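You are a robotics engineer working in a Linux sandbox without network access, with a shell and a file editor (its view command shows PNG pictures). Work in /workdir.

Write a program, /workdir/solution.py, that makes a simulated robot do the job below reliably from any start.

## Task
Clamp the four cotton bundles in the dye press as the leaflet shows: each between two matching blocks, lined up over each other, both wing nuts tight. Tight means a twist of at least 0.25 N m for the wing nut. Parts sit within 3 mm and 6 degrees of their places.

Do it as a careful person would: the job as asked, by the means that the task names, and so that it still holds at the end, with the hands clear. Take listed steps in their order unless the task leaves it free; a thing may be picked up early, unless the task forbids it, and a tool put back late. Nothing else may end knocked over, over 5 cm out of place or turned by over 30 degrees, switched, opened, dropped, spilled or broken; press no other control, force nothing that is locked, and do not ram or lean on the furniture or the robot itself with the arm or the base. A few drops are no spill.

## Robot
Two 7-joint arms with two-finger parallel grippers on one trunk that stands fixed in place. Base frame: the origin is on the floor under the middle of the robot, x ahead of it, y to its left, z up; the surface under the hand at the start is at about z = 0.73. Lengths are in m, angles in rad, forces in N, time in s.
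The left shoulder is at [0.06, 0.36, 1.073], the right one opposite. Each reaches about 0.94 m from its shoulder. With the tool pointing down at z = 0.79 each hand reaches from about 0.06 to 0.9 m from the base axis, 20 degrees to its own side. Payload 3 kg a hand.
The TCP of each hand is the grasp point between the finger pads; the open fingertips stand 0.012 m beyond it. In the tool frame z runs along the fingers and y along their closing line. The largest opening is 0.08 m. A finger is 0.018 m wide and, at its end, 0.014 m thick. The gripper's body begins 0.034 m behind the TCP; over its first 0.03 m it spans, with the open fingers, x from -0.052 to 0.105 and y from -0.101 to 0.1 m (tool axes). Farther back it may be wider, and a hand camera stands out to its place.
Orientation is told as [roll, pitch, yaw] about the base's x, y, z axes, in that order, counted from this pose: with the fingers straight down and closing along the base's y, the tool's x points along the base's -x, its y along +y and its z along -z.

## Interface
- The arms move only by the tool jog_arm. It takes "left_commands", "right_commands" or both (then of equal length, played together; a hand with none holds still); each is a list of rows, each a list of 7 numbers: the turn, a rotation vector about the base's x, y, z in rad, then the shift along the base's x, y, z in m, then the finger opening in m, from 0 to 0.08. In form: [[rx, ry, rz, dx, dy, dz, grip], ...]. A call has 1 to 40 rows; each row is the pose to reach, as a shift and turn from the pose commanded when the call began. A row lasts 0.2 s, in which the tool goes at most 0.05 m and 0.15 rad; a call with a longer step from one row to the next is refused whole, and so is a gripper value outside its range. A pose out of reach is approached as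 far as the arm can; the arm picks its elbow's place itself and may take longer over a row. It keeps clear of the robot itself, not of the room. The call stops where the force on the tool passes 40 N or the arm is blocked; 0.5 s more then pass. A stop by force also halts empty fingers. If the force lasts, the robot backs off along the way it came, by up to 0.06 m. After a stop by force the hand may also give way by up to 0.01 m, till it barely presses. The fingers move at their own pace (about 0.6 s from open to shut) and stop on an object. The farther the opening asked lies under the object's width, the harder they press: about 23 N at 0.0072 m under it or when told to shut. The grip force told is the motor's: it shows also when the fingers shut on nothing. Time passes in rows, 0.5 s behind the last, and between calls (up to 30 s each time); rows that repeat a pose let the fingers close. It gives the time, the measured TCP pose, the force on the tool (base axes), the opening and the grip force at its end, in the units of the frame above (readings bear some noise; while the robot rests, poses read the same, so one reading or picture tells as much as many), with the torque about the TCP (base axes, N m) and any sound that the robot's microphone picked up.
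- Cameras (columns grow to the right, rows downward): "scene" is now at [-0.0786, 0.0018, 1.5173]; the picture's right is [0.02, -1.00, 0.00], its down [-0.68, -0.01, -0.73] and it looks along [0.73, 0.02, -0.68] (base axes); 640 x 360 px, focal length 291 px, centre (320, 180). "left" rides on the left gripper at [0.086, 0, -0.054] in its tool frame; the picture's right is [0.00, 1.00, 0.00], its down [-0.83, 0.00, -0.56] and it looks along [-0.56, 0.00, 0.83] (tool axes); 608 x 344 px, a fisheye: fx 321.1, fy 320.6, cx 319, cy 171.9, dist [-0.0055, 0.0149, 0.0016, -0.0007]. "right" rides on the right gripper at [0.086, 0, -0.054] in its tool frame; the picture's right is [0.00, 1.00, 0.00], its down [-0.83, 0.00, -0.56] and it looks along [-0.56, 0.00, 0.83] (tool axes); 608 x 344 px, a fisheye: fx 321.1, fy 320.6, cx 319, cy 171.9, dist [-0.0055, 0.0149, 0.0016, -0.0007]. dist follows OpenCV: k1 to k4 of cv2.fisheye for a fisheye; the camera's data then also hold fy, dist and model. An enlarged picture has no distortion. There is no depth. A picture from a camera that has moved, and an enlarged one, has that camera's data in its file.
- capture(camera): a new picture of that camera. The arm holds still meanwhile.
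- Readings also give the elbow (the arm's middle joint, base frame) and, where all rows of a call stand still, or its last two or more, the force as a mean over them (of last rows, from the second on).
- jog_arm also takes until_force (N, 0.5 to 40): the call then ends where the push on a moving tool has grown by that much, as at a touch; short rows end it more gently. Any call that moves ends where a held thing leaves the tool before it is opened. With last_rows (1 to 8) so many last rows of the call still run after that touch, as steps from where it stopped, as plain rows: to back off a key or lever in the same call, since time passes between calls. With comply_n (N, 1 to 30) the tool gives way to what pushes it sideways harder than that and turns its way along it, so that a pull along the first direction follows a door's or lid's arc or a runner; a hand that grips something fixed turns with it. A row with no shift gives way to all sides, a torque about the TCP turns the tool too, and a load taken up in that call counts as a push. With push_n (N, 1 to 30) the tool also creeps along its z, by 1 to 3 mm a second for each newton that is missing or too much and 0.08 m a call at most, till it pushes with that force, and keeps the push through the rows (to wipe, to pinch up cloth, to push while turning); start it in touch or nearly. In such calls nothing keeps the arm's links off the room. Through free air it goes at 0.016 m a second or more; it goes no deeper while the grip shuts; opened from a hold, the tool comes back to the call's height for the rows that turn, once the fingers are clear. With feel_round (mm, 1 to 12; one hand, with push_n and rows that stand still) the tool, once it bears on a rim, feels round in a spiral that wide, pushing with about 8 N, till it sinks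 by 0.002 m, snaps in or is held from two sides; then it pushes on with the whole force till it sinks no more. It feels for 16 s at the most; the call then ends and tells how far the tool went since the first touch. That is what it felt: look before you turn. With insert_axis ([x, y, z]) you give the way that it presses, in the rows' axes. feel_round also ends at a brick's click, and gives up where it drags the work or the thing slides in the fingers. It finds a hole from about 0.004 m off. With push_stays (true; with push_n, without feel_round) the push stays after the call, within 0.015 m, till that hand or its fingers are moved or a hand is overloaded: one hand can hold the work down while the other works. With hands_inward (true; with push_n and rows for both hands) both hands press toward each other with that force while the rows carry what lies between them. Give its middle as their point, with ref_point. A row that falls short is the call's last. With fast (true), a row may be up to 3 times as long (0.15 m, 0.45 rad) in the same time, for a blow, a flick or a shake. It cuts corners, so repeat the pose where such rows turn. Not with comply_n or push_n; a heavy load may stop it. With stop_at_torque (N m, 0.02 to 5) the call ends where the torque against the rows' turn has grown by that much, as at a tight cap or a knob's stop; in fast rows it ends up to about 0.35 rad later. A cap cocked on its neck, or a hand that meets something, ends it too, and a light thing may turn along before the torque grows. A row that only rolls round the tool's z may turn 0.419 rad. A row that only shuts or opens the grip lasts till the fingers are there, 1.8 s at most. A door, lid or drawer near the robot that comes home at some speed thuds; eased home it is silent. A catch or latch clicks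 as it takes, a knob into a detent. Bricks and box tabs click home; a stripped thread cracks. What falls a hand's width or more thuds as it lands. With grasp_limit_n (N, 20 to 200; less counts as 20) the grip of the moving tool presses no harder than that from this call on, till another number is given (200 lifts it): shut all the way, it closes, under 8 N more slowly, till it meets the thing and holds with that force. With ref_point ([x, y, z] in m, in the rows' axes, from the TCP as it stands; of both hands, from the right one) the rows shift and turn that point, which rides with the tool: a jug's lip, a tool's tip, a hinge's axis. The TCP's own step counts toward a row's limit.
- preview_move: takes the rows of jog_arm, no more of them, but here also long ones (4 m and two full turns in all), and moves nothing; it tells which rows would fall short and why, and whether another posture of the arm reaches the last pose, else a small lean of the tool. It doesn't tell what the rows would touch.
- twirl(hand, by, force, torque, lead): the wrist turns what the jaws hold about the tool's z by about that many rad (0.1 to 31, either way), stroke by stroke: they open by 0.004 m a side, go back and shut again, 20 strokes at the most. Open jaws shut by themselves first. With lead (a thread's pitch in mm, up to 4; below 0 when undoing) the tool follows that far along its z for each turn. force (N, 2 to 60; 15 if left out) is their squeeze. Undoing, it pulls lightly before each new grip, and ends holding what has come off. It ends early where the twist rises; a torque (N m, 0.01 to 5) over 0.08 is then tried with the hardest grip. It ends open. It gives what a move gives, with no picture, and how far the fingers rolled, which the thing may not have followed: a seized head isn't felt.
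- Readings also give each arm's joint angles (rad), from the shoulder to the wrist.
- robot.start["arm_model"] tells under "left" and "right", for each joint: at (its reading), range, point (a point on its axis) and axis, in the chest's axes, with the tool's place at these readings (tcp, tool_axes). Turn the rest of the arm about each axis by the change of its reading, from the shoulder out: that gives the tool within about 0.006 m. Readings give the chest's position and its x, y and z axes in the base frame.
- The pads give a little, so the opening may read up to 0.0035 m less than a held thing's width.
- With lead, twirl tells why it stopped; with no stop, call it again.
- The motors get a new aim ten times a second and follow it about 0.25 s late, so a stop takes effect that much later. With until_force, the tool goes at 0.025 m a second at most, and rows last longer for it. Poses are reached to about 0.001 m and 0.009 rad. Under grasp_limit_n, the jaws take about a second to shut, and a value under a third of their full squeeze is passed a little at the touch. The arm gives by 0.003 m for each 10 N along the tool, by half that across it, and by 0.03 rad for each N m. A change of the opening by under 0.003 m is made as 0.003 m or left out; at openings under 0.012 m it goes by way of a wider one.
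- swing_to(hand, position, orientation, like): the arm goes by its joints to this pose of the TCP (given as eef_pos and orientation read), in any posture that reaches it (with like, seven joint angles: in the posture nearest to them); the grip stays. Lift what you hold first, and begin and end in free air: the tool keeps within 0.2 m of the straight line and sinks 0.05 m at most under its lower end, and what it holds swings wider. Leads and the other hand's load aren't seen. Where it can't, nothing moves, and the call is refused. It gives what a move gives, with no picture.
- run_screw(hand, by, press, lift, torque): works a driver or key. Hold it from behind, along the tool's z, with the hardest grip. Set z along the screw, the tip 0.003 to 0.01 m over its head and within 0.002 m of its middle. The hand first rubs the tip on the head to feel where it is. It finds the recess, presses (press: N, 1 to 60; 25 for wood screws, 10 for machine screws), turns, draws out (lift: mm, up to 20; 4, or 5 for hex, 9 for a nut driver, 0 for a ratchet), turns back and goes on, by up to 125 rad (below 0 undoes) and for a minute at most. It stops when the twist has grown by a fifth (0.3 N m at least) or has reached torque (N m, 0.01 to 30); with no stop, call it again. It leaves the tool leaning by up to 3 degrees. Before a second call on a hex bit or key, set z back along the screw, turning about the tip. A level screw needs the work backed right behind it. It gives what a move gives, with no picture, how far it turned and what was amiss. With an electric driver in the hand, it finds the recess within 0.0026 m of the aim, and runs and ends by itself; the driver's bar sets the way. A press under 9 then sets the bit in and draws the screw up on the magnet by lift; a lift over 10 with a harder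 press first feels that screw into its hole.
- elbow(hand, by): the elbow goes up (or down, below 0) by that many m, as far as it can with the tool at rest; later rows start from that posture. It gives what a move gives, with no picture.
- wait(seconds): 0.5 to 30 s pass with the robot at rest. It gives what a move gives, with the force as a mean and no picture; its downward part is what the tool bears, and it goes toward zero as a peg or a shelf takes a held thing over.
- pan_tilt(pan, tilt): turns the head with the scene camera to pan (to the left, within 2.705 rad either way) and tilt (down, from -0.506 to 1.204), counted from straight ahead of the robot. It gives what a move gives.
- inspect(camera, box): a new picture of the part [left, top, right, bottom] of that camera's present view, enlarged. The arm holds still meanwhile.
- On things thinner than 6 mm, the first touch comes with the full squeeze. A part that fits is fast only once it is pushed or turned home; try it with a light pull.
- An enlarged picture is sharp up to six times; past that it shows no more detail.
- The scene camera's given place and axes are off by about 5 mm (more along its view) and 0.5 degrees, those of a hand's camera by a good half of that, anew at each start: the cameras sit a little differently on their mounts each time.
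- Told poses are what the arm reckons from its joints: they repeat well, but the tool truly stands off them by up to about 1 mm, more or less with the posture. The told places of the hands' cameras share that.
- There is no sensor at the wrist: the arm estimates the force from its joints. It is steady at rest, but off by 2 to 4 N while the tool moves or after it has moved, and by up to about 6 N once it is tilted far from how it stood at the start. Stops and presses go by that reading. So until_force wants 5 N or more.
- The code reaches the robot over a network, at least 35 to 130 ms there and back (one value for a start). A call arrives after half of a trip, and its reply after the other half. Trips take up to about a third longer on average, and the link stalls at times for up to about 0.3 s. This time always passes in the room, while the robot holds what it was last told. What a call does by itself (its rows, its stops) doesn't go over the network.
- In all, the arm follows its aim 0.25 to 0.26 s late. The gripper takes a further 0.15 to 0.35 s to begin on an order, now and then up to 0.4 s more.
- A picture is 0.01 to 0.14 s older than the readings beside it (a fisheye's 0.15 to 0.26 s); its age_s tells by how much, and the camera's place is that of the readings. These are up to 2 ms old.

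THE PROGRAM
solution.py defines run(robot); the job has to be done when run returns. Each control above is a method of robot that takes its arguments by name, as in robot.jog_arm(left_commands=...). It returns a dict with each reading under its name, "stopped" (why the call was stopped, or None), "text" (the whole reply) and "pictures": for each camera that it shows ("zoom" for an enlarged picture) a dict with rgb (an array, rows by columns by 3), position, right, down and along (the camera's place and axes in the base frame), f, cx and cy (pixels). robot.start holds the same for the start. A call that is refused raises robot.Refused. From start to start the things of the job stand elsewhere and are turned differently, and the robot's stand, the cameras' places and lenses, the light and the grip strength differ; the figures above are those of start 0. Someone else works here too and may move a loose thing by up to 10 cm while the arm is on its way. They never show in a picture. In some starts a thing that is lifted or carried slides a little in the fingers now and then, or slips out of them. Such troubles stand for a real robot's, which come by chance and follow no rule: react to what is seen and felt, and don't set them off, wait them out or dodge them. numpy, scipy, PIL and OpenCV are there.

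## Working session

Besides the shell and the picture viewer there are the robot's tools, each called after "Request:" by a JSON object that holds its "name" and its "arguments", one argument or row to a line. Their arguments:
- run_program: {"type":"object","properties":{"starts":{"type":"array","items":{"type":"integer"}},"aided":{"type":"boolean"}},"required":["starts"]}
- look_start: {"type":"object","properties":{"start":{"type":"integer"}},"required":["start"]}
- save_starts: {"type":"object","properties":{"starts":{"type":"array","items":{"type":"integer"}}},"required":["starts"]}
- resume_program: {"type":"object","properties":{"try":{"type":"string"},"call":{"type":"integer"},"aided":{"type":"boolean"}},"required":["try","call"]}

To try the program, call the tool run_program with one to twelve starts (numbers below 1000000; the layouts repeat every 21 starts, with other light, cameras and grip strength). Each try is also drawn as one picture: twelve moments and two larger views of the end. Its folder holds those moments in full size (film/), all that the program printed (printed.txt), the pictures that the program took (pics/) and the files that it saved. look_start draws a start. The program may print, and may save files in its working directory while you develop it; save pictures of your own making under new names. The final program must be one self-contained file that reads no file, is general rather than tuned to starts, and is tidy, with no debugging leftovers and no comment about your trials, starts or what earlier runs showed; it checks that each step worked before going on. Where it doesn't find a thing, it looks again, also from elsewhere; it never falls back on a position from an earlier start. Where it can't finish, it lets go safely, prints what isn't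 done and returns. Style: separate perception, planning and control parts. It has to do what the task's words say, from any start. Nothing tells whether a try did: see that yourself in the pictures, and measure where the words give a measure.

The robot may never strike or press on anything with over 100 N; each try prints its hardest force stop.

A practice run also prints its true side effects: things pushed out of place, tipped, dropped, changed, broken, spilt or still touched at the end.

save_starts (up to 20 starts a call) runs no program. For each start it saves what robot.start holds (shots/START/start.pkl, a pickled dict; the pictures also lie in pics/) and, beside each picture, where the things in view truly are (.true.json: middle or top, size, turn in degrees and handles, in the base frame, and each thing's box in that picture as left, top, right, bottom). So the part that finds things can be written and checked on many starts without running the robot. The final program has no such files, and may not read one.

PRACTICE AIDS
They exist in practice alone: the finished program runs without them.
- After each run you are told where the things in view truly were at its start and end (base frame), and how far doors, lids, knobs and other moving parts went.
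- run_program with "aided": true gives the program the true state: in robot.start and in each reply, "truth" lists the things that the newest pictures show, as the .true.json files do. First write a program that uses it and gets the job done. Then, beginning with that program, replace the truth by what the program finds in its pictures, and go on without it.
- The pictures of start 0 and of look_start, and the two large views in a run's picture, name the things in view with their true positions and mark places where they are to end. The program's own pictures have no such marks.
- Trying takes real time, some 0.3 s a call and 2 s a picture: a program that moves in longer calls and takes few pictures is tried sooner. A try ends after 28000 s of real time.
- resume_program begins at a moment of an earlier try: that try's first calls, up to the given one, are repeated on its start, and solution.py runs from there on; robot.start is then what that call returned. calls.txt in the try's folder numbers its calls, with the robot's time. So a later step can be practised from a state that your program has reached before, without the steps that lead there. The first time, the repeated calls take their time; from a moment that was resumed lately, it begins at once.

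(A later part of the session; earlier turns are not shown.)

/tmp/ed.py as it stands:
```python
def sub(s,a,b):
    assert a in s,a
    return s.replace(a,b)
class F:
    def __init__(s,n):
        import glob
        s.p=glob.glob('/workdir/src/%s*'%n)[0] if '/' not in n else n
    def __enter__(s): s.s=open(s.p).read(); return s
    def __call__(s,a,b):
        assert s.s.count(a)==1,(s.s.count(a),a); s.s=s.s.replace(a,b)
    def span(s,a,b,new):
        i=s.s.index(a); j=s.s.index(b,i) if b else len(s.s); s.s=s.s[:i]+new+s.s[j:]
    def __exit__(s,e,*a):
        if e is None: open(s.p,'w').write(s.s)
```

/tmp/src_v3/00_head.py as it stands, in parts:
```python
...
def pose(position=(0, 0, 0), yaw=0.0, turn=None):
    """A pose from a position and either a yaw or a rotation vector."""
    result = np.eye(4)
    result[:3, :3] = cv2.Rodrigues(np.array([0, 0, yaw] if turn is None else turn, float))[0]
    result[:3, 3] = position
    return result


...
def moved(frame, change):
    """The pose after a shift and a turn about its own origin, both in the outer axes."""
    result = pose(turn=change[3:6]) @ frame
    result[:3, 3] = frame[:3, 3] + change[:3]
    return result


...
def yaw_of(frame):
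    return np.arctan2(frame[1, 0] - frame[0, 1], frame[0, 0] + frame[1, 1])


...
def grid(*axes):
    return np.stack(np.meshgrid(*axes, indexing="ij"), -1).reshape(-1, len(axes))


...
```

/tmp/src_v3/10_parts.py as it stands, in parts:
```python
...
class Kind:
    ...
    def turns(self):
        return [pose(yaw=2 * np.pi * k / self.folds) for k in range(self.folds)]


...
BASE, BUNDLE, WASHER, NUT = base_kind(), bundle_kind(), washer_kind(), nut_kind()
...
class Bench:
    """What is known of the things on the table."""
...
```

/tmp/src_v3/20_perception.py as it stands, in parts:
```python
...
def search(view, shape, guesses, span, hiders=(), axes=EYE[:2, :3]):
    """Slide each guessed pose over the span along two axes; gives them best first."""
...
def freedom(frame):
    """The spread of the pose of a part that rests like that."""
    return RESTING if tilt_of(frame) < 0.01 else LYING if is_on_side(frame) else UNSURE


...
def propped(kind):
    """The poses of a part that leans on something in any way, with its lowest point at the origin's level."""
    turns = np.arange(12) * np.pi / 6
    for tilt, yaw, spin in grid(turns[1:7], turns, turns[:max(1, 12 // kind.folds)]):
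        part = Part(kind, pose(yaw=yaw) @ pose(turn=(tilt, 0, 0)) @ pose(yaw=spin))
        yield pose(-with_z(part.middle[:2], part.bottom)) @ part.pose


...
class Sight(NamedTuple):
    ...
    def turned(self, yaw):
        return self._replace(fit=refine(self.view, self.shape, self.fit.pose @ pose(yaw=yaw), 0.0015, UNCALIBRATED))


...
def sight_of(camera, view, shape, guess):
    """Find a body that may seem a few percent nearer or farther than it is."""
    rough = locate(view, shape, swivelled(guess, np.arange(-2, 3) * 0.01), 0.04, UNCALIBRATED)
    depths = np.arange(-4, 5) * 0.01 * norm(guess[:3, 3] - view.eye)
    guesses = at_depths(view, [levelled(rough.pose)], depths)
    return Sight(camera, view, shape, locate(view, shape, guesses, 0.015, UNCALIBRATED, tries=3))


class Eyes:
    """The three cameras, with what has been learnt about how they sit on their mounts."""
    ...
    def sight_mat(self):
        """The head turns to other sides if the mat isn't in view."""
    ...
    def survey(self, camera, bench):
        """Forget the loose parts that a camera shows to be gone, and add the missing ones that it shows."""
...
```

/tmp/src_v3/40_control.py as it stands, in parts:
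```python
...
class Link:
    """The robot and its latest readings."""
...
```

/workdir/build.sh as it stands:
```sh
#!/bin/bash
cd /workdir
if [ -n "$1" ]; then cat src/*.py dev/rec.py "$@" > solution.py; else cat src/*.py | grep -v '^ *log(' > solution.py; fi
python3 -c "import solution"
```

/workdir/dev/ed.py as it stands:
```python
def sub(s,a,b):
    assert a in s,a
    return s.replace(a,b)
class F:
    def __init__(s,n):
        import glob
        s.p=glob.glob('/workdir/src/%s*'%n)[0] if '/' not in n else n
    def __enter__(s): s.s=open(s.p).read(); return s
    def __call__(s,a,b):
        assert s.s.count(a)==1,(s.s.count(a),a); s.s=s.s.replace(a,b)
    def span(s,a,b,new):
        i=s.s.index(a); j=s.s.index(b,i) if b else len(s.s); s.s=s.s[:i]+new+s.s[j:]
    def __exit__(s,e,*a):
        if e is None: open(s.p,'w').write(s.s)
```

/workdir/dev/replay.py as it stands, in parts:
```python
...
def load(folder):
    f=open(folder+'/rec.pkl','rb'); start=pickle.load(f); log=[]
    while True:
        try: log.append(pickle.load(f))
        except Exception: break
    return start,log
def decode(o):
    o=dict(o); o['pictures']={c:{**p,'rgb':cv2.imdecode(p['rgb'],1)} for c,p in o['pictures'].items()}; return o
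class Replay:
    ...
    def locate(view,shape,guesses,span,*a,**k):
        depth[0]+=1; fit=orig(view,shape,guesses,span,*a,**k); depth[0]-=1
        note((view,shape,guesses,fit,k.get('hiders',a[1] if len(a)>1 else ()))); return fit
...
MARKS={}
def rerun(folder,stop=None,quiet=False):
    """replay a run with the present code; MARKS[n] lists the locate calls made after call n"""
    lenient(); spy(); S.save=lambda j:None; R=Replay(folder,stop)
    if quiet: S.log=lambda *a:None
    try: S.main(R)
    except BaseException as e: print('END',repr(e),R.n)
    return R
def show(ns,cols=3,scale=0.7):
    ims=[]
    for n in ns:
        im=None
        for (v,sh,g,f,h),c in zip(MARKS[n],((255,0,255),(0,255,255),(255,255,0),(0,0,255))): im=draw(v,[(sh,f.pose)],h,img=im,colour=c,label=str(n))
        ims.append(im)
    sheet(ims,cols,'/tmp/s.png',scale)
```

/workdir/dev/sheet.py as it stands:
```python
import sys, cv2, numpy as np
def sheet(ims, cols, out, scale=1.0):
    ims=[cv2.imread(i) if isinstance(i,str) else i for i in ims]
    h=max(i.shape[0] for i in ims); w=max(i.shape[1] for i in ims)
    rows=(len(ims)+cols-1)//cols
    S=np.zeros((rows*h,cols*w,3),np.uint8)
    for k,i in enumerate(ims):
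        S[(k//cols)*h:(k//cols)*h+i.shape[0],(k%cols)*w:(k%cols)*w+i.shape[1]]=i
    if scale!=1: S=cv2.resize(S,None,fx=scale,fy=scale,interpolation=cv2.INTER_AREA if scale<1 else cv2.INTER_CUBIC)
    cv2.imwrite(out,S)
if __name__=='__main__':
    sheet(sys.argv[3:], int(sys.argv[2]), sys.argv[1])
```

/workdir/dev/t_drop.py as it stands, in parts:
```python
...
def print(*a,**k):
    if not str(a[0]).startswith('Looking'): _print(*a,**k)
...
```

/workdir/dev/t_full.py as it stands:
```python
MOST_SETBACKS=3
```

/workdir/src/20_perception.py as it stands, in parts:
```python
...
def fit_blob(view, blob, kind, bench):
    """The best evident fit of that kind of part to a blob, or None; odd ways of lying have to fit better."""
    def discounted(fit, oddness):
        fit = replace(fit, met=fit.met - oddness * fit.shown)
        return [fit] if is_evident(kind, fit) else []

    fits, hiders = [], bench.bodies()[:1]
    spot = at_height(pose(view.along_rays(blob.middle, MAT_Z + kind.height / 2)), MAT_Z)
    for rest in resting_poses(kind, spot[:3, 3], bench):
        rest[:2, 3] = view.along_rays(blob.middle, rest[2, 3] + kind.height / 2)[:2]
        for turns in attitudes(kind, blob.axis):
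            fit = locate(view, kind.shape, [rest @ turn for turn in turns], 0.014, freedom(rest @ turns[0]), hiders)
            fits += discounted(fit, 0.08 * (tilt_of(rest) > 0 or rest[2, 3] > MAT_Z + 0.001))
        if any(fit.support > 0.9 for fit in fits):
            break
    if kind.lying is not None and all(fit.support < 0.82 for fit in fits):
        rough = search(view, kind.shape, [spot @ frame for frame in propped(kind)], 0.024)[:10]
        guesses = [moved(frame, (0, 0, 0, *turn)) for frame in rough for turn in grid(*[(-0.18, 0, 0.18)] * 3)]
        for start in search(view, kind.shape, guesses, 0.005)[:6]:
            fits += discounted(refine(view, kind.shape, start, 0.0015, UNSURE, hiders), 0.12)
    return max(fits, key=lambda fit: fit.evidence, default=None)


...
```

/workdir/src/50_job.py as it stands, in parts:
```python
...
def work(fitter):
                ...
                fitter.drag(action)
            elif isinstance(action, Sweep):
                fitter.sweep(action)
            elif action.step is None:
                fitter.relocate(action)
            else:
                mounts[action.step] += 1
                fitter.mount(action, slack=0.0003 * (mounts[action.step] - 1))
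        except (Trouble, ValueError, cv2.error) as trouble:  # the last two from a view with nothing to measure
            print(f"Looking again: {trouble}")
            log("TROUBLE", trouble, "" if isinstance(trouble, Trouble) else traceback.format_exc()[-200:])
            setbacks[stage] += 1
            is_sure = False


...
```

View /tmp/s.png

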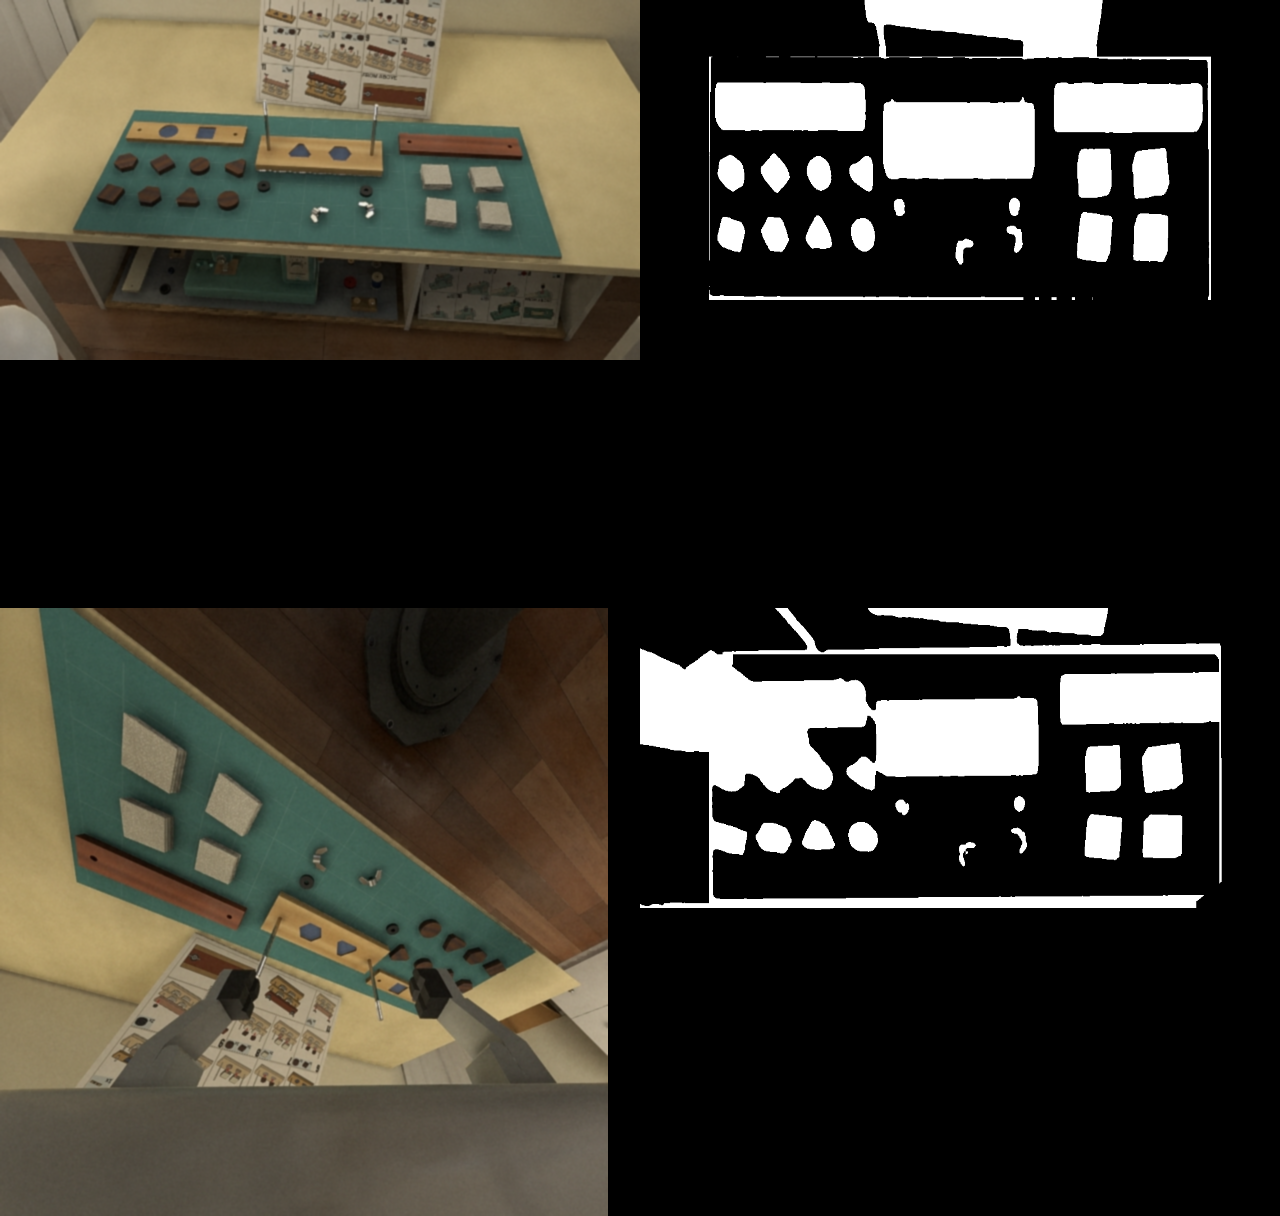

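```bash
cd /workdir && grep -h -m1 'press base 0' runs/0[678]*/log.txt | awk '{print $5}' | cut -d/ -f1 | sort | tr '\n' ' '; cat dev/calib_test.py; ls shots | tr '\n' ' '; cat > /tmp/a.py <<'E'
import sys; sys.path.insert(0,'dev')
from replay import *
R=rerun('runs/084_start2017',stop=12,quiet=True)
for n in (8,12):
    v,sh,g,f,h=MARKS[n][0]
    s=S.sight_of('scene',v,sh,f.pose); print(f.pose[:3,3],f.support,s.fit.pose[:3,3],s.fit.support,s.turned(np.pi).fit.support)
show([8,12],2,1)
E
python3 /tmp/a.py
```

```text
0.66 0.66 0.67 0.67 0.68 0.71 0.72 0.73 0.75 0.75 0.76 0.76 0.77 0.77 0.77 0.78 0.80 0.80 0.81 0.82 0.82 0.82 0.83 0.83 0.83 0.83 0.83 0.83 0.84 0.84 0.85 0.85 0.86 0.86 0.86 0.87 0.87 0.87 0.87 0.89 0.89 0.89 0.89 0.89 0.90 0.90 0.91 0.91 0.91 0.91 0.92 0.92 0.93 0.94 0.94 0.94 0.95 0.95 0.95 0.95 0.96 0.96 0.96 0.96 0.97 0.97 0.97 0.97 0.97 0.98 0.98 0.98 0.98 0.99 0.99 0.99 0.99 0.99 0.99 0.99 """calibration on recorded sights, with the told camera places pushed off"""
import sys,glob,re
sys.path.insert(0,'/workdir/dev')
from replay import *
np.set_printoptions(precision=0)
sup=[]
S.log=lambda *a:sup.append(a[1]) if a[0]=='calibration' else None
def cached(folder):
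    import os
    p='/workdir/dev/calib_%s.pkl'%folder.split('start')[1]
    if not os.path.exists(p):
        start,L=load(folder); n=int(re.search(r'(\d+) calibration',open(folder+'/log.txt').read())[1])
        idx=[i for i in range(n) if L[i][0] in('inspect','capture')]; idx=idx[:2]+idx[-7:]; rd=dict(start); out=[]
        for i in range(n):
            rd.update(L[i][2])
            if i in idx: out.append(dict(rd))
        st=pickle.load(S.gzip.open(sorted(glob.glob(folder+'/state_*'),key=lambda s:(len(s),s))[0]))
        pickle.dump((start,out,st['press']),open(p,'wb'))
    return p
def trial(p,off):
    start,out,press=pickle.load(open(p,'rb')); cams=['scene']*2+['left']*3+['right']*3+['scene']
    def tw(pic,c): return {**pic,'position':np.array(pic['position'])-off[c]*np.array(pic['along'])}
    class R:
        Refused=KeyError; k=0
        def __getattr__(s,name):
            def f(**kw):
                o=decode(out[s.k]); o['pictures']={n:tw(q,cams[s.k]) for n,q in o['pictures'].items()}; s.k+=1; return o
            return f
    r=R(); r.start={**start,'pictures':{c:tw(q,c) for c,q in start['pictures'].items()}}
    e=S.Eyes(S.Link(r)); press=S.moved(press,(0.006,-0.004,0,0,0,0.008)); sup.clear()
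    try:
        sights=[e.sight_mat()]
        for h in S.HANDS: sights+=[e.sight_press(h,press),e.sight_press(h,press),e.sight_pads(h)]
        sights.append(e.sight_press("scene",press)); e.calibrate(sights)
    except S.Trouble as t: return 'FAIL %s %s'%(t,sup)
    C=e.corrections
    return '%s %s L%+.1f R%+.1f'%(sup[0],C['scene'][:3,3]*1000-[0,0,off['scene']*1000],*[(C[h][2,3]-off[h])*1000 for h in S.HANDS])
if __name__=='__main__':
    for f in glob.glob('runs/*/rec.pkl'):
        if int(f[5:8])>=62: cached(f[:-8])
    for p in sorted(glob.glob('dev/calib_*.pkl')):
        for s,h in eval(sys.argv[1]): print(p[10:-4],s,h,trial(p,dict(scene=s/1000,left=h/1000,right=-h/1000)),flush=True)
0 1 10 11 12 13 2 21 22 23 24 25 26 27 28 29 3 30 4 42 43 44 45 46 47 48 49 5 50 51 6 63 64 65 66 67 68 69 7 70 71 72 8 84 85 86 87 88 89 9 90 91 92 93 drops 0
END End('end of log') 12
[0.7032 0.0602 0.739 ] 0.6091954022988506 [0.7117 0.0597 0.7297] 0.9942748091603053 0.8492366412213741
[0.7208 0.051  0.739 ] 0.6044776119402985 [0.7184 0.05   0.7423] 0.9925093632958801 0.8370786516853933
```

View /tmp/s.png

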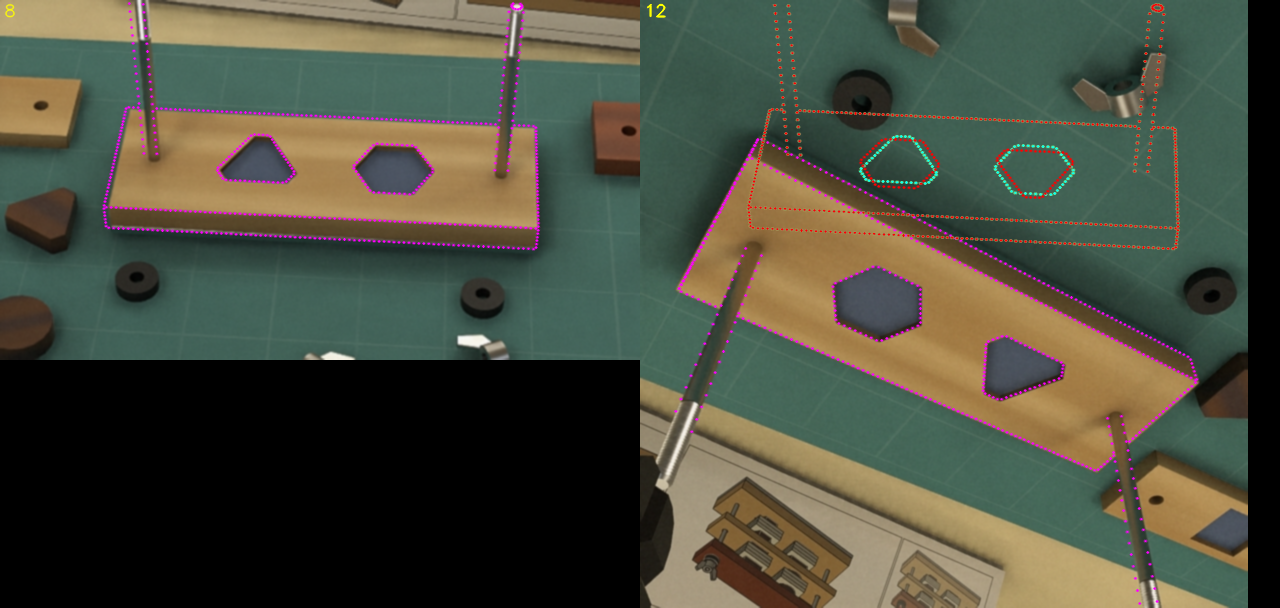

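```bash
cd /workdir && cat > /tmp/e.py <<'E'
from ed import F
with F('20') as f:
    f('''            fit = locate(view, kind.shape, [rest @ turn for turn in turns], 0.014, freedom(rest @ turns[0]), hiders)
''','''            fit = locate(view, kind.shape, [rest @ turn for turn in turns], 0.014, freedom(rest @ turns[0]), hiders)
            if kind is BASE:  # it is sought before the cameras are calibrated
                sight = sight_of("", view, kind.shape, fit.pose)
                fit = replace(sight.fit, pose=sight.place)
''')
    f('''    if kind.lying is not None and all(fit.support < 0.82 for fit in fits):
        rough = search(view, kind.shape, [spot @ frame for frame in propped(kind)], 0.024)[:10]
        guesses = [moved(frame, (0, 0, 0, *turn)) for frame in rough for turn in grid(*[(-0.18, 0, 0.18)] * 3)]
        for start in search(view, kind.shape, guesses, 0.005)[:6]:
''','''    if kind.lying is not None and all(fit.support < 0.82 for fit in fits):
        rough = search(view, kind.shape, [spot @ frame for frame in propped(kind)], 0.024)[:10]
        guesses = [moved(frame, (0, 0, 0, *turn)) for frame in rough for turn in grid(*[(-0.18, 0, 0.18)] * 3)]
        for start in search(view, kind.shape, guesses, 0.005)[:6] if guesses else ():
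''')
with F('50') as f:
    f('''        except (Trouble, ValueError, cv2.error) as trouble:  # the last two from a view with nothing to measure''',
      '''        except (Trouble, ValueError, IndexError, cv2.error) as trouble:  # the errors: a view with nothing to measure''')
E
PYTHONPATH=dev python3 /tmp/e.py && ./build.sh dev/t_full.py && cat > dev/first_test.py <<'E'
"""first sighting of the press on recorded pictures, with the told camera place pushed off"""
import sys,glob; sys.path.insert(0,'/workdir/dev')
from replay import *
S.log=lambda *a:out.append('%.2f'%a[1].support+'(%.3f %.3f %.0f)'%(*a[1].pose[:2,3],np.degrees(S.yaw_of(a[1].pose)))) if 'press base' in a[0] else None
for p in sorted(glob.glob('runs/08[124]*/rec.pkl')):
    f=open(p,'rb'); start=pickle.load(f); L=[pickle.load(f) for _ in range(12)]; L=[l for l in L if l[0] in('inspect','capture')][:4]; out=[]
    for off in (0,0.015,-0.015):
        tw=lambda q:{**q,'position':np.array(q['position'])-off*np.array(q['along'])}
        class R:
            Refused=KeyError; k=0
            def __getattr__(s,name):
                def f(**kw):
                    o=decode(L[s.k][2]); o['pictures']={n:tw(q) for n,q in o['pictures'].items()}; s.k+=1; return o
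                return f
        r=R(); r.start=start; e=S.Eyes(S.Link(r))
        try:
            b=S.Bench(e.sight_mat().place); e.survey('scene',b)
            if b.press is None: out.append('NONE')
        except Exception as x: out.append(repr(x))
    print(p[5:-8],*out)
E
python3 dev/first_test.py
```

```text
081_start161 0.99(0.816 0.012 -90) 0.99(0.817 0.012 -90) 0.99(0.816 0.011 -90)
081_start162 0.99(0.630 -0.032 -91) 0.99(0.631 -0.033 -91) 0.99(0.630 -0.032 -91)
081_start163 0.99(0.798 -0.022 -92) 0.99(0.798 -0.022 -92) 0.99(0.798 -0.022 -92)
081_start164 1.00(0.768 0.010 -90) 1.00(0.768 0.010 -90) 1.00(0.768 0.011 -90)
081_start165 0.98(0.773 -0.043 -91) 0.98(0.773 -0.044 -91) 0.98(0.773 -0.043 -91)
081_start166 0.99(0.759 0.065 -90) 0.99(0.759 0.064 -90) 0.99(0.759 0.066 -90)
081_start167 1.00(0.824 -0.079 -90) 1.00(0.825 -0.080 -90) 1.00(0.824 -0.079 -90)
081_start168 0.99(0.808 0.056 178) 0.87(0.809 0.055 -2) 0.99(0.806 0.057 178)
081_start170 1.00(0.873 0.033 -90) 1.00(0.874 0.033 -90) 1.00(0.871 0.034 -90)
081_start174 0.98(0.864 -0.001 -90) 0.98(0.865 -0.001 -90) 0.98(0.864 -0.001 -90)
081_start177 0.97(0.794 0.023 174) 0.97(0.796 0.022 174) 0.97(0.792 0.024 174)
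081_start199 0.98(0.780 -0.110 83) 0.98(0.782 -0.110 83) 0.98(0.778 -0.111 83)
084_start2016 0.91(0.797 0.059 177) 0.90(0.799 0.058 177) 0.89(0.796 0.059 177)
084_start2017 0.99(0.702 0.059 -90) 0.99(0.702 0.059 -90) 0.99(0.703 0.059 -90)
084_start2019 0.99(0.764 -0.042 -90) 0.99(0.763 -0.042 -90) 0.99(0.764 -0.042 -90)
084_start2020 1.00(0.822 -0.046 -90) 1.00(0.823 -0.046 -90) 1.00(0.822 -0.046 -90)
084_start2021 1.00(0.681 -0.043 -90) 1.00(0.681 -0.044 -90) 1.00(0.680 -0.043 -90)
084_start2023 0.99(0.773 -0.001 -89) 0.99(0.773 -0.002 -89) 0.99(0.774 -0.000 -89)
084_start2024 0.99(0.728 -0.037 -89) 0.99(0.728 -0.037 -89) 0.99(0.728 -0.036 -89)
084_start2027 0.98(0.731 0.016 -90) 0.98(0.731 0.016 -90) 0.98(0.730 0.016 -90)
084_start2028 0.99(0.727 -0.070 -91) 0.99(0.727 -0.069 -91) 0.99(0.726 -0.070 -91)
084_start2029 1.00(0.836 -0.019 -89) 1.00(0.837 -0.019 -89) 1.00(0.835 -0.019 -89)
084_start2030 1.00(0.814 0.015 -90) 1.00(0.814 0.014 -90) 1.00(0.813 0.016 -90)
084_start2031 0.99(0.623 -0.030 -91) 0.99(0.623 -0.030 -91) 0.99(0.623 -0.030 -91)
```

```bash
cd /workdir && for s in 2019 2023; do echo == $s; grep -n -E 'DROP|TROUBLE|ACTION|stray' runs/084_start$s/log.txt | cut -d: -f2- | cut -c1-150 | grep -v 'injected' | awk '{k=$2" "$3" "$4; if(k!=p || $2=="ACTION") print; p=k}' | tail -32 | head -22; done
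```

```text
== 2019
296 stray 1.00/41 [0.0 0.0 0.0] [-0.0 0.0 -0.0]
305 stray 0.96/50 [0.0 0.0 0.0] [0.0 -0.0 -0.0]
317 stray 0.98/62 [0.0 0.0 0.0] [0.0 -0.0 -0.0]
317 ACTION MOUNT 1 hexagon block right g1 (0.718 -0.073 0.765 y-89 t0)->(0.715 -0.072 0.760 y-89 t0)
327 DROP hexagon block [716.0 -66.0 809.0] in press [36.0 1.0 70.0]
358 stray 1.00/42 [0.0 0.0 0.0] [0.0 0.0 -0.0]
367 stray 0.98/50 [0.0 0.0 0.0] [0.0 -0.0 0.0]
379 stray 0.98/62 [0.0 0.0 0.0] [0.0 0.0 0.0]
379 ACTION MOUNT 1 hexagon block right g1 (0.719 -0.073 0.765 y-89 t0)->(0.715 -0.072 0.760 y-89 t0)
392 TROUBLE the hexagon block has slipped in the fingers 
424 stray 1.00/42 [0.0 0.0 0.0] [0.0 0.0 -0.0]
433 stray 0.96/50 [0.0 0.0 0.0] [-0.0 -0.0 -0.0]
445 stray 1.00/50 [0.0 0.0 0.0] [0.0 -0.0 0.0]
454 stray 0.96/50 [0.0 0.0 0.0] [0.0 0.0 0.0]
457 ACTION MOUNT 1 hexagon block left g1 (0.737 0.371 0.739 y-65 t0)->(0.715 -0.072 0.760 y-89 t0)
526 TROUBLE the hexagon block doesn't go into its place 
559 stray 1.00/42 [0.0 0.0 0.0] [-0.0 0.0 -0.0]
568 stray 0.94/50 [0.0 0.0 0.0] [0.0 -0.0 -0.0]
580 stray 0.97/62 [0.0 0.0 0.0] [-0.0 0.0 0.0]
580 ACTION MOUNT 1 hexagon block right g1 (0.720 -0.074 0.765 y-89 t0)->(0.715 -0.072 0.760 y-89 t0)
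593 TROUBLE the hexagon block has slipped in the fingers 
625 stray 1.00/43 [0.0 0.0 0.0] [-0.0 -0.0 -0.0]
== 2023
611 TROUBLE the hexagon block isn't where it was expected 
645 stray 0.60/17 [0.0 0.0 0.0] [-0.0 -0.0 -0.0]
645 stray 0.87/129 [0.0 0.0 0.0] [0.0 -0.0 0.0]
655 stray 0.63/35 [0.0 0.0 0.0] [0.0 -0.0 0.0]
665 stray 0.44/14 [0.0 0.0 0.0] [0.0 -0.0 0.0]
674 stray 0.52/20 [0.0 0.0 0.0] [-0.0 -0.0 -0.0]
679 ACTION None
679 TROUBLE no way to get the hexagon block to its place 
718 stray 0.97/30 [0.0 0.0 0.0] [-0.0 -0.0 -0.0]
718 stray 0.68/18 [0.0 0.0 0.0] [0.0 0.0 0.0]
718 stray 0.84/129 [0.0 0.0 0.0] [-0.0 0.0 -0.0]
729 stray 0.63/35 [0.0 0.0 0.0] [-0.0 0.0 -0.0]
748 stray 0.40/14 [0.0 0.0 0.0] [-0.0 0.0 -0.0]
757 stray 0.40/17 [0.0 0.0 0.0] [-0.0 -0.0 0.0]
761 ACTION MOUNT 5 hexagon block left g0 (0.731 0.230 0.739 y-69 t0)->(0.733 -0.045 0.793 y-88 t0)
764 TROUBLE the hexagon block isn't where it was expected 
799 stray 0.97/29 [0.0 0.0 0.0] [0.0 -0.0 0.0]
799 stray 0.64/18 [0.0 0.0 0.0] [-0.0 -0.0 0.0]
799 stray 0.89/129 [0.0 0.0 0.0] [0.0 -0.0 0.0]
810 stray 0.60/62 [0.0 0.0 0.0] [-0.0 0.0 -0.0]
821 stray 0.40/14 [0.0 0.0 0.0] [-0.0 -0.0 0.0]
830 stray 0.36/17 [0.0 0.0 0.0] [-0.0 0.0 -0.0]
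```

```bash
cd /workdir && grep -l 'left the tool' runs/0[3-8]*/calls.txt | wc -l; grep -h -B3 -A1 'left the tool' runs/082_start1014/calls.txt | cut -c1-250; ls runs/*/rec.pkl | wc -l; grep -c 'left the tool' runs/0[6-8]*/printed.txt | grep -v ':0' | tr '\n' ' '
```

```text
0
137
runs/062_start42/printed.txt:1 runs/062_start65/printed.txt:1 runs/062_start67/printed.txt:2 runs/062_start72/printed.txt:2 runs/064_start12/printed.txt:1 runs/064_start13/printed.txt:1 runs/068_start93/printed.txt:1 runs/069_start105/printed.txt:1 runs/069_start106/printed.txt:2 runs/069_start114/printed.txt:1 runs/069_start115/printed.txt:1 runs/070_start110/printed.txt:1 runs/070_start112/printed.txt:2 runs/070_start117/printed.txt:1 runs/070_start118/printed.txt:2 runs/073_start128/printed.txt:1 runs/075_start150/printed.txt:3 runs/075_start153/printed.txt:1 runs/075_start156/printed.txt:1 runs/075_start160/printed.txt:1 runs/076_start16/printed.txt:2 runs/076_start18/printed.txt:1 runs/076_start19/printed.txt:2 runs/077_start212/printed.txt:1 runs/081_start162/printed.txt:2 runs/082_start1008/printed.txt:2 runs/082_start1009/printed.txt:2 runs/082_start1014/printed.txt:1 runs/082_start1015/printed.txt:1 runs/082_start1017/printed.txt:1 runs/083_start1014/printed.txt:1 
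```

```bash
cd /workdir && cat src/30_planning.py | sed -n 1,420p
```

```text
# ======================================================================================
# Planning
# ======================================================================================

UPPER_ARM, FOREARM, WRIST_OFFSET, TOOL_LENGTH = 0.3266, 0.3928, 0.088, 0.207
EASY_STRETCH, FULL_STRETCH = 0.695, 0.711
WRIST_MIDDLE, WRIST_RANGE = 0.785, 3.0  # the last 0.14 rad of that range come from the elbow
OVER_RODS = MAT_Z + ROD_TOP + 0.04
HOVER = 0.04
CLEARANCE = 0.003
SPARE_OPENING, ROD_OPENING = 0.01, 0.04
HOOK_DEPTH = 0.004
OPEN_MAT = 0.09  # this far from the press the hand has room at any turn
TRAILS = (0.35, 0.2, 0.7)  # how far behind the hook a dragged plank pivots: likely, at least, at most
WALK_COST = 3  # moving the press is as much work as moving this many parts
PARKED_JOINTS = (-0.53, -0.33, 0.0, 2.68, 0.0, 0.78, -0.83)


def shoulder(hand):
    return np.array([0.06, 0.36 * SIDE[hand], 1.073])


def bearing(hand, point):
    x, y = point[:2] - shoulder(hand)[:2]
    return np.arctan2(y, x)


def tool_pose(position, yaw, lean=(0, 0, 0)):
    """The tool pointing down at that yaw, then leant by a level rotation vector."""
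    return pose(position, turn=lean) @ pose(yaw=yaw) @ DOWN


def middle_yaw(hand, point):
    """The tool's yaw at that point when the wrist is in the middle of its range."""
    return bearing(hand, point) - SIDE[hand] * WRIST_MIDDLE


def yaw_and_lean(hand, tool):
    """The reverse of tool_pose, with the yaw counted so that it lies in the wrist's range."""
    middle = middle_yaw(hand, tool[:3, 3])
    yaw = middle + wrap(yaw_of(tool @ DOWN) - middle)
    return yaw, turn_of(tool @ DOWN @ pose(yaw=-yaw))


def arm_joints(hand, tool):
    """With the elbow up: where the elbow and the wrist are, and the direction from the wrist to the tool's axis."""
    axis, root = tool[:3, 2], shoulder(hand)
    flange, elbow = tool[:3, 3] - TOOL_LENGTH * axis, root
    for _ in range(3):
        ahead = unit(flange - elbow - axis * (axis @ (flange - elbow)))
        wrist = flange - WRIST_OFFSET * ahead
        stretch, line = norm(wrist - root), unit(wrist - root)
        along = min(UPPER_ARM, (stretch ** 2 + UPPER_ARM ** 2 - FOREARM ** 2) / (2 * stretch))
        elbow = root + along * line + np.sqrt(max(0, UPPER_ARM ** 2 - along ** 2)) * unit(UP - line * line[2])
    return elbow, wrist, ahead


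def posture(hand, tool):
    """The wrist's distance from the shoulder, its roll off the middle and its bend."""
    elbow, wrist, ahead = arm_joints(hand, tool)
    roll = wrap(np.arctan2(-ahead @ tool[:3, 1], -ahead @ tool[:3, 0]) + SIDE[hand] * WRIST_MIDDLE)
    return norm(wrist - shoulder(hand)), roll, np.arctan2((wrist - elbow) @ ahead, (wrist - elbow) @ tool[:3, 2])


def strain(hand, tool):
    """How near a pose is to the arm's limits: 0 where it is easy, infinite where it is out of reach."""
    stretch, roll, bend = posture(hand, tool)
    if not (0.25 < stretch < FULL_STRETCH and abs(roll) < WRIST_RANGE and bend > 0.1):
        return np.inf
    return 40 * max(0, stretch - EASY_STRETCH) + max(0, abs(roll) - 2.7)


def reaches(hand, point):
    return posture(hand, tool_pose(point, 0))[0] < (EASY_STRETCH + FULL_STRETCH) / 2


def outstretched(hand, point, yaw):
    """Tool poses at the point, first upright, then with the fingers pointing more and more along that yaw."""
    return [tool_pose(point, yaw - SIDE[hand] * turn) @ pose(turn=(0, lean, 0)) for turn, lean in
            [(0, 0), (np.pi / 2, 0), (-np.pi / 2, 0)] + [(np.pi, lean) for lean in np.arange(0, 0.95, 0.1)]]


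def parking(hand):
    return tool_pose((0.40, 0.56 * SIDE[hand], 0.98), -0.3 * SIDE[hand])


def lookout(hand, point, turn, height=0.32, slant=0.45):
    """A tool pose in reach whose camera sees the point from that high, turned that far off the arm's line."""
    tool = tool_pose((0, 0, 0), bearing(hand, point) - SIDE[hand] * turn)
    tool[:3, 3] = point - apply(tool, CAMERA_AT + height * np.array([-np.tan(slant), 0, 1]))
    while posture(hand, tool)[0] > EASY_STRETCH:
        tool[:2, 3] -= 0.01 * heading(bearing(hand, tool[:3, 3]))
    return tool


def nearer_hand(point):
    return min(HANDS, key=lambda hand: norm(point - shoulder(hand)))


def hand_gap(tool, opening, surroundings):
    """How far the hand is from its surroundings; the fingertips may come nearer end on."""
    limits = np.array(finger_boxes(opening) + list(HAND_BOXES))
    limits[:, 2] = np.minimum(limits[:, 2], FINGER_TIP - CLEARANCE - 0.001)
    middles, halves = limits.mean(2), np.ptp(limits, axis=2) / 2
    corners = apply(tool, middles[:, None] + halves[:, None] * grid(*[(-1, 1)] * 3)).reshape(-1, 3)
    x, y, z = points = apply(inv(tool), surroundings.points).T
    points = points[:, (np.abs(x) < 0.15) & (np.abs(y) < 0.15) & (z < 0.03)]
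    gaps = np.maximum.reduce([np.abs(points[axis] - middles[:, axis, None]) - halves[:, axis, None]
                              for axis in range(3)])
    return min(surroundings.gap(corners), gaps.min(initial=1))


def clears_forearm(hand, tool, surroundings, place=EYE):
    """Whether the forearm, which bulges inward at the wrist, is clear; it only comes low when the tool leans."""
    lean = tilt_of(tool @ DOWN)
    if lean < 0.1:
        return True
    elbow, wrist, ahead = arm_joints(hand, tool)
    axes = [unit(elbow - wrist), SIDE[hand] * np.cross(tool[:3, 2], ahead)]
    middles = wrist + grid(np.arange(0, 0.25, 0.03), (0, 0.03, 0.06, 0.09)) @ axes
    return surroundings.gap(apply(inv(place), middles)) > 0.05 + 0.025 * lean


def between(hand, poses, step, turn_step):
    """Tool poses in short steps from the first of the poses through the others."""
    path = []
    for start, end in zip(poses, poses[1:]):
        (yaw0, lean0), (yaw1, lean1) = yaw_and_lean(hand, start), yaw_and_lean(hand, end)
        shift = end[:3, 3] - start[:3, 3]
        turn = abs(yaw1 - yaw0) + 1.8 * norm(lean1 - lean0)
        count = int(np.ceil(max(norm(shift) / step, turn / turn_step, 1)))
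        path += [tool_pose(start[:3, 3] + s * shift, yaw0 + s * (yaw1 - yaw0), lean0 + s * (lean1 - lean0))
                 for s in np.arange(1, count + 1) / count]
    return path


def route(hand, start, end, opening, load, surroundings):
    """Waypoints from start to end, as low as they can be with the hand and its load well clear."""
    def is_clear(tool):
        room = min(0.015, 0.002 + 0.3 * min(norm((tool - other)[:2, 3]) for other in (start, end)))
        return hand_gap(tool, opening, surroundings) > room and clears_forearm(hand, tool, surroundings) and (
            load is None or load.kind.shape.gap(apply(inv(tool @ load.pose), surroundings.points)) > room)

    lowest = min(max(start[2, 3], end[2, 3]), OVER_RODS + 0.01)
    for z in np.r_[np.arange(lowest, OVER_RODS + 0.035, 0.02), OVER_RODS + 0.05]:
        aloft = [at_height(tool, max(z, tool[2, 3])) for tool in (start, end)]
        if all(map(is_clear, between(hand, aloft, 0.015, 0.1))):
            break
    return aloft + [end]


def clearing_height(part, press):
    """How far a part is lifted before it is carried; one that sits on the rods has to leave them."""
    rods = apply(inv(part.pose) @ press, [[x, 0, part.pose[2, 3] - MAT_Z] for x in (-ROD_X, ROD_X)])
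    if part.kind in ON_RODS and part.kind.shape.gap(rods) < 0.003:
        return max(0.02, MAT_Z + ROD_TOP + 0.018 - part.pose[2, 3])
    return HOVER


def viewing_height(kind):
    """How far over its grip the hand's camera sees the whole of a part."""
    return max(HOVER, 0.7 * kind.radius)


def entry_height(step):
    """How far over its place a part meets the rods' tips or the rim of its pocket."""
    return ROD_TOP - step.pose[2, 3] if step.kind in ON_RODS else POCKET_DEPTH


def landmark_of(step):
    """The body, in the frame of the press, that a small part has to fit on or into; None if it only lies."""
    if step.kind in (WASHER, NUT):
        return ROD_TIP, pose((step.pose[0, 3], 0, 0))
    holders = [Part(BASE, EYE)] + [other for other in STEPS if other.kind is BOARD]
    return next((holder.body for holder in holders if holder.pose[2, 3] < step.pose[2, 3]
                 < holder.pose[2, 3] + holder.kind.height), None)


# ---- Gripping and moving parts

@dataclass
class Hold:
    """A way for a hand to hold a part that lies at a pose."""
    hand: str
    grip: Grip
    pose: np.ndarray
    cost: float

    @property
    def tool(self):
        return self.pose @ self.grip.tool

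    @property
    def opening(self):
        return self.grip.width + SPARE_OPENING


def holds(part, surroundings, hands, grips):
    """The holds on a part that are in reach and leave the open hand clear; deep, firm ones cost least."""
    found = []
    for frame, grip in product([unrolled(part.pose) @ turn for turn in part.kind.turns()], grips):
        tool = frame @ grip.tool
        if tilt_of(tool @ DOWN) > 1.1:
            continue
        able = [Hold(hand, grip, frame, strain(hand, tool) + 20 * grip.tool[2, 3] + (not grip.is_firm))
                for hand in hands]
        able = [hold for hold in able if hold.cost < np.inf and clears_forearm(hold.hand, tool, surroundings)]
        gap = hand_gap(tool, able[0].opening, surroundings) if able else 0
        if gap >= CLEARANCE:
            found += [replace(hold, cost=hold.cost + 300 * max(0, 0.004 - gap)) for hold in able]
    return found


def able_hands(part, bench, press):
    """The hands that can hold a part in some way with the press at that pose."""
    surroundings = replace(bench.without(part), press=press).surroundings()
    return {hold.hand for hold in holds(part, surroundings, HANDS, part.kind.grips)}


def firm_grips(part):
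    return [grip for grip in part.kind.grips if grip.is_firm and tilt_of(part.pose) < 0.01]


def useful_grips(part):
    """The grips with which a part can be fitted into the press, stood upright or laid flat."""
    if is_on_side(part.pose):
        return [grip for grip in part.kind.grips if (part.kind.tipping @ grip.tool)[2, 0] > 0.7]
    return firm_grips(part) or part.kind.grips


@dataclass
class Transfer:
    part: Part
    take: Hold
    put: Hold
    step: Part = None  # the leaflet's step that it does, if any

    @property
    def cost(self):
        turn = yaw_and_lean(self.take.hand, self.take.tool)[0] - yaw_and_lean(self.put.hand, self.put.tool)[0]
        return self.take.cost + self.put.cost + 0.2 * abs(turn) + norm((self.take.pose - self.put.pose)[:3, 3])


def best_transfer(parts, goals, bench, firm=True):
    """The cheapest way to bring one of the parts to one of the goal poses in one go, or None."""
    transfers = []
    for part in parts:
        surroundings = bench.without(part).surroundings()
        takes = holds(part, surroundings, HANDS, firm_grips(part) if firm else part.kind.grips)
        hands, grips = {take.hand for take in takes}, {take.grip for take in takes}
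        puts = [hold for goal in goals for hold in holds(Part(part.kind, goal), surroundings, hands, grips)]
        transfers += [Transfer(part, take, put) for take, put in product(takes, puts)
                      if take.hand == put.hand and take.grip is put.grip
                      and not (bench.shuns(take.tool) or bench.shuns(put.tool))]
    return min(transfers, key=lambda transfer: transfer.cost, default=None)


def goal_poses(step, press):
    """The poses that a step allows; a nut can be set on at any turn."""
    return swivelled(press @ step.pose, np.arange(6 if step.kind is NUT else 1) * np.pi / 6)


def free_spots(part, bench, taken):
    """Spots clear of the outlines taken; first those that are near, roomy and away from any edge."""
    radius = min(part.kind.radius, 0.05)
    local = grid(*[np.linspace(-far, far, round(far / 0.004)) for far in WORK_SIZE / 2 - radius - 0.004])
    past = box_gap(local, MAT_SIZE / 2)
    local = np.c_[local, -MAT_THICKNESS * (past > 0)][np.abs(past - 0.005) > radius + 0.008]
    spots, to_step = apply(bench.mat, local), np.abs(np.abs(local[:, 1]) - MAT_SIZE[1] / 2)
    room = np.min([outline_gaps(spots, outline) for outline in taken], 0) - radius
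    costs = (norm(spots - part.middle, axis=1) + 40 * np.maximum(0, 0.03 - room) + 5 * np.maximum(0, 0.065 - to_step)
             + 10 * np.maximum(0, 0.06 - local[:, 0] - MAT_SIZE[0] / 2) + 8 * np.maximum(0, spots[:, 0] - 0.75))
    spots = spots[[index for index in np.argsort(costs) if room[index] > 0.01]]
    while len(spots):
        yield spots[0]
        spots = spots[norm(spots - spots[0], axis=1) > 0.025]
    for step in bench.stack:
        if step.kind is BAR and not is_on_side(part.pose):
            yield apply(bench.press @ step.pose, UP * BAR.height)


def best_move(part, bench, suits, attitude, release, keep_clear=()):
    """A transfer to a free spot where the part, let go in one attitude and resting in another, suits; or None."""
    kind, others = part.kind, [bench.base, *bench.without(part).loose]
    taken = [other.footprint for other in others] + list(keep_clear)
    hands = able_hands(part, bench, bench.press)
    yaws = np.arange(0, 2 * np.pi / (1 if is_on_side(part.pose) else kind.folds) - 0.01, np.pi / 6)

    def is_free(rest):
        past = past_mat(bench.mat, with_z(rest.footprint, 0))
        return rest.pose[2, 3] > MAT_Z + BASE_TOP or not (
            past.min() < 0 < past.max() or in_the_way(taken, [rest], 0.009)
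            or in_the_way([rest.footprint], others, 0.009))

    for spot in free_spots(part, bench, taken):
        if any(reaches(hand, spot + UP * FINGER_TIP) for hand in hands):
            rests = [Part(kind, pose(spot, yaw) @ attitude) for yaw in yaws]
            goals = [rest.pose @ inv(attitude) @ release for rest in rests if is_free(rest) and suits(rest)]
            transfer = goals and best_transfer([part], goals, bench, firm=False)
            if transfer:
                return transfer
    return None


def settled(frame, mat):
    """Where a part comes to rest that is let go at that pose."""
    if is_on_side(frame) or tilt_of(frame) < 0.01:
        return frame
    return at_height(levelled(frame), MAT_Z if past_mat(mat, frame[:3, 3]) < 0 else TABLE_Z)


def best_relay(part, goals, bench):
    """A move after which the part stands upright and can be brought to one of the goals in one go."""
    release = part.kind.tipping if is_on_side(part.pose) else EYE
    return best_move(part, bench, lambda rest: best_transfer([rest], goals, bench.without(part)), EYE, release)


def best_righting(part, bench):
    """A move after which a part that lies on its side stands upright."""
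    return is_on_side(part.pose) and best_move(
        part, bench, lambda rest: stays_handy(rest, bench.without(part)), EYE, part.kind.tipping)


def stays_handy(part, bench):
    """Whether a part can still be gripped when its turn comes and the press is that much fuller."""
    turn = max(index for index, step in enumerate(STEPS) if step.kind is part.kind)
    others = [other for other in bench.without(part).loose if other.kind in [step.kind for step in STEPS[turn:]]]
    return bool(holds(part, replace(bench, stack=STEPS[:turn], loose=others).surroundings(), HANDS, useful_grips(part)))


def best_stowing(part, bench, keep_clear=(), press=None):
    """A move out of the way, to where the part stays handy with the press at that pose."""
    later = replace(bench.without(part), press=bench.press if press is None else press)
    attitude = part.kind.lying if is_on_side(part.pose) else EYE
    return best_move(part, bench, lambda rest: stays_handy(rest, later), attitude, attitude, keep_clear)


def in_the_way(outlines, parts, margin):
    middles = np.array([part.middle for part in parts]).reshape(-1, 3)
    gaps = np.transpose([outline_gaps(middles, outline) for outline in outlines])
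    return [part for part, row in zip(parts, gaps) if any(
        gap < 1.2 * part.kind.radius + margin and part.gap(outline) < margin for outline, gap in zip(outlines, row))]


# ---- Dragging and sweeping what can't be gripped where it lies

@dataclass
class Drag:
    """A corner of the shut fingers hooks into a plank's hole and pulls it along; the path is the tool's."""
    part: Part
    hand: str
    path: list
    swept: list
    blockers: list


def hook_pose(hand, hole, side):
    """The tool pose with that corner of the shut fingers at the hole, leaning no more than it has to."""
    corner = np.array([-FINGER_WIDTH / 2, side * 0.0125, FINGER_TIP])
    upright = tool_pose(hole, bearing(hand, hole) + np.pi)
    tools = [upright @ pose(turn=(0, lean, 0)) @ pose(yaw=side * 0.28 / lean) @ pose(-corner)
             for lean in np.linspace(0.45, 0.78, 12)]
    return min(tools, key=lambda tool: strain(hand, tool) + 1.5 * tilt_of(tool @ DOWN))


def trailing(frame, end, way, trail):
    """The poses of a plank whose hole is pulled along the way, while it swings about a point that far behind."""
    hole, pivot = apply(frame, [(end * ROD_X, 0, 0), (end * (ROD_X - trail), 0, 0)])
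    for spot in np.linspace(hole, hole + way, 2 + int(norm(way) / 0.02)):
        ahead = unit(spot - pivot)
        pivot = spot - trail * ahead
        yield pose(spot - ROD_X * ahead, np.arctan2(end * ahead[1], end * ahead[0]))


def is_passable(hand, path, surroundings):
    """Whether the shut hand can go along the path."""
    return all(strain(hand, tool) < np.inf and hand_gap(tool, 0, surroundings) > CLEARANCE
               and clears_forearm(hand, tool, surroundings) for tool in path)


def drag_of(part, end, way, bench):
    """The drag by the hole at that end; None if it is out of reach or something fixed is in the way."""
    fixed, hole = replace(bench, loose=[]).surroundings(), apply(part.pose, (end * ROD_X, 0, part.kind.height))
    swept = [Part(part.kind, frame).footprint for trail in TRAILS for frame in trailing(part.pose, end, way, trail)]
    if in_the_way(swept[1:], [bench.base], 0.003):
        return None
    hand = nearer_hand(hole)
    for side in (-SIDE[hand], SIDE[hand]):
        path = [raised(hook_pose(hand, spot, side), -HOOK_DEPTH) for spot in np.linspace(hole, hole + way, 8)]
        if not bench.shuns(path[0]) and is_passable(hand, path, fixed):
            points = np.concatenate([apply(tool, HAND_POINTS) for tool in path])
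            swept.append(hull(points[points[:, 2] < MAT_Z + NUT.height + 0.005]))
            return Drag(part, hand, path, swept, in_the_way(swept, bench.without(part).loose, 0.007))
    return None


def best_drag(part, bench):
    """The shortest drag, past the fewest other parts, after which a plank can be gripped with ease."""
    fixed = replace(bench, loose=[]).surroundings()

    def is_handy(frame):
        rest = Part(part.kind, frame)
        return (past_mat(bench.mat, apply(frame, [(-ROD_X, 0, 0), (ROD_X, 0, 0)])).max() < -0.01
                and any(strain(hold.hand, hold.tool) == 0 for hold in holds(rest, fixed, HANDS, firm_grips(rest))))

    drags = []
    for end, yaw in product((-1, 1), yaw_of(bench.mat) + np.arange(-5, 6) * np.pi / 12):
        ways = (with_z(-length * heading(yaw), 0) for length in np.arange(0.03, 0.3, 0.01))
        way = next((way for way in ways if is_handy([*trailing(part.pose, end, way, TRAILS[0])][-1])), None)
        drags.append(way is not None and drag_of(part, end, way, bench))
    return min(filter(None, drags), default=None,
               key=lambda drag: norm((drag.path[-1] - drag.path[0])[:3, 3]) + 0.02 * len(drag.blockers))


@dataclass
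class Sweep:
    """The shut fingertips push a small part along the mat; the path is the tool's."""
    part: Part
    hand: str
    path: list
```

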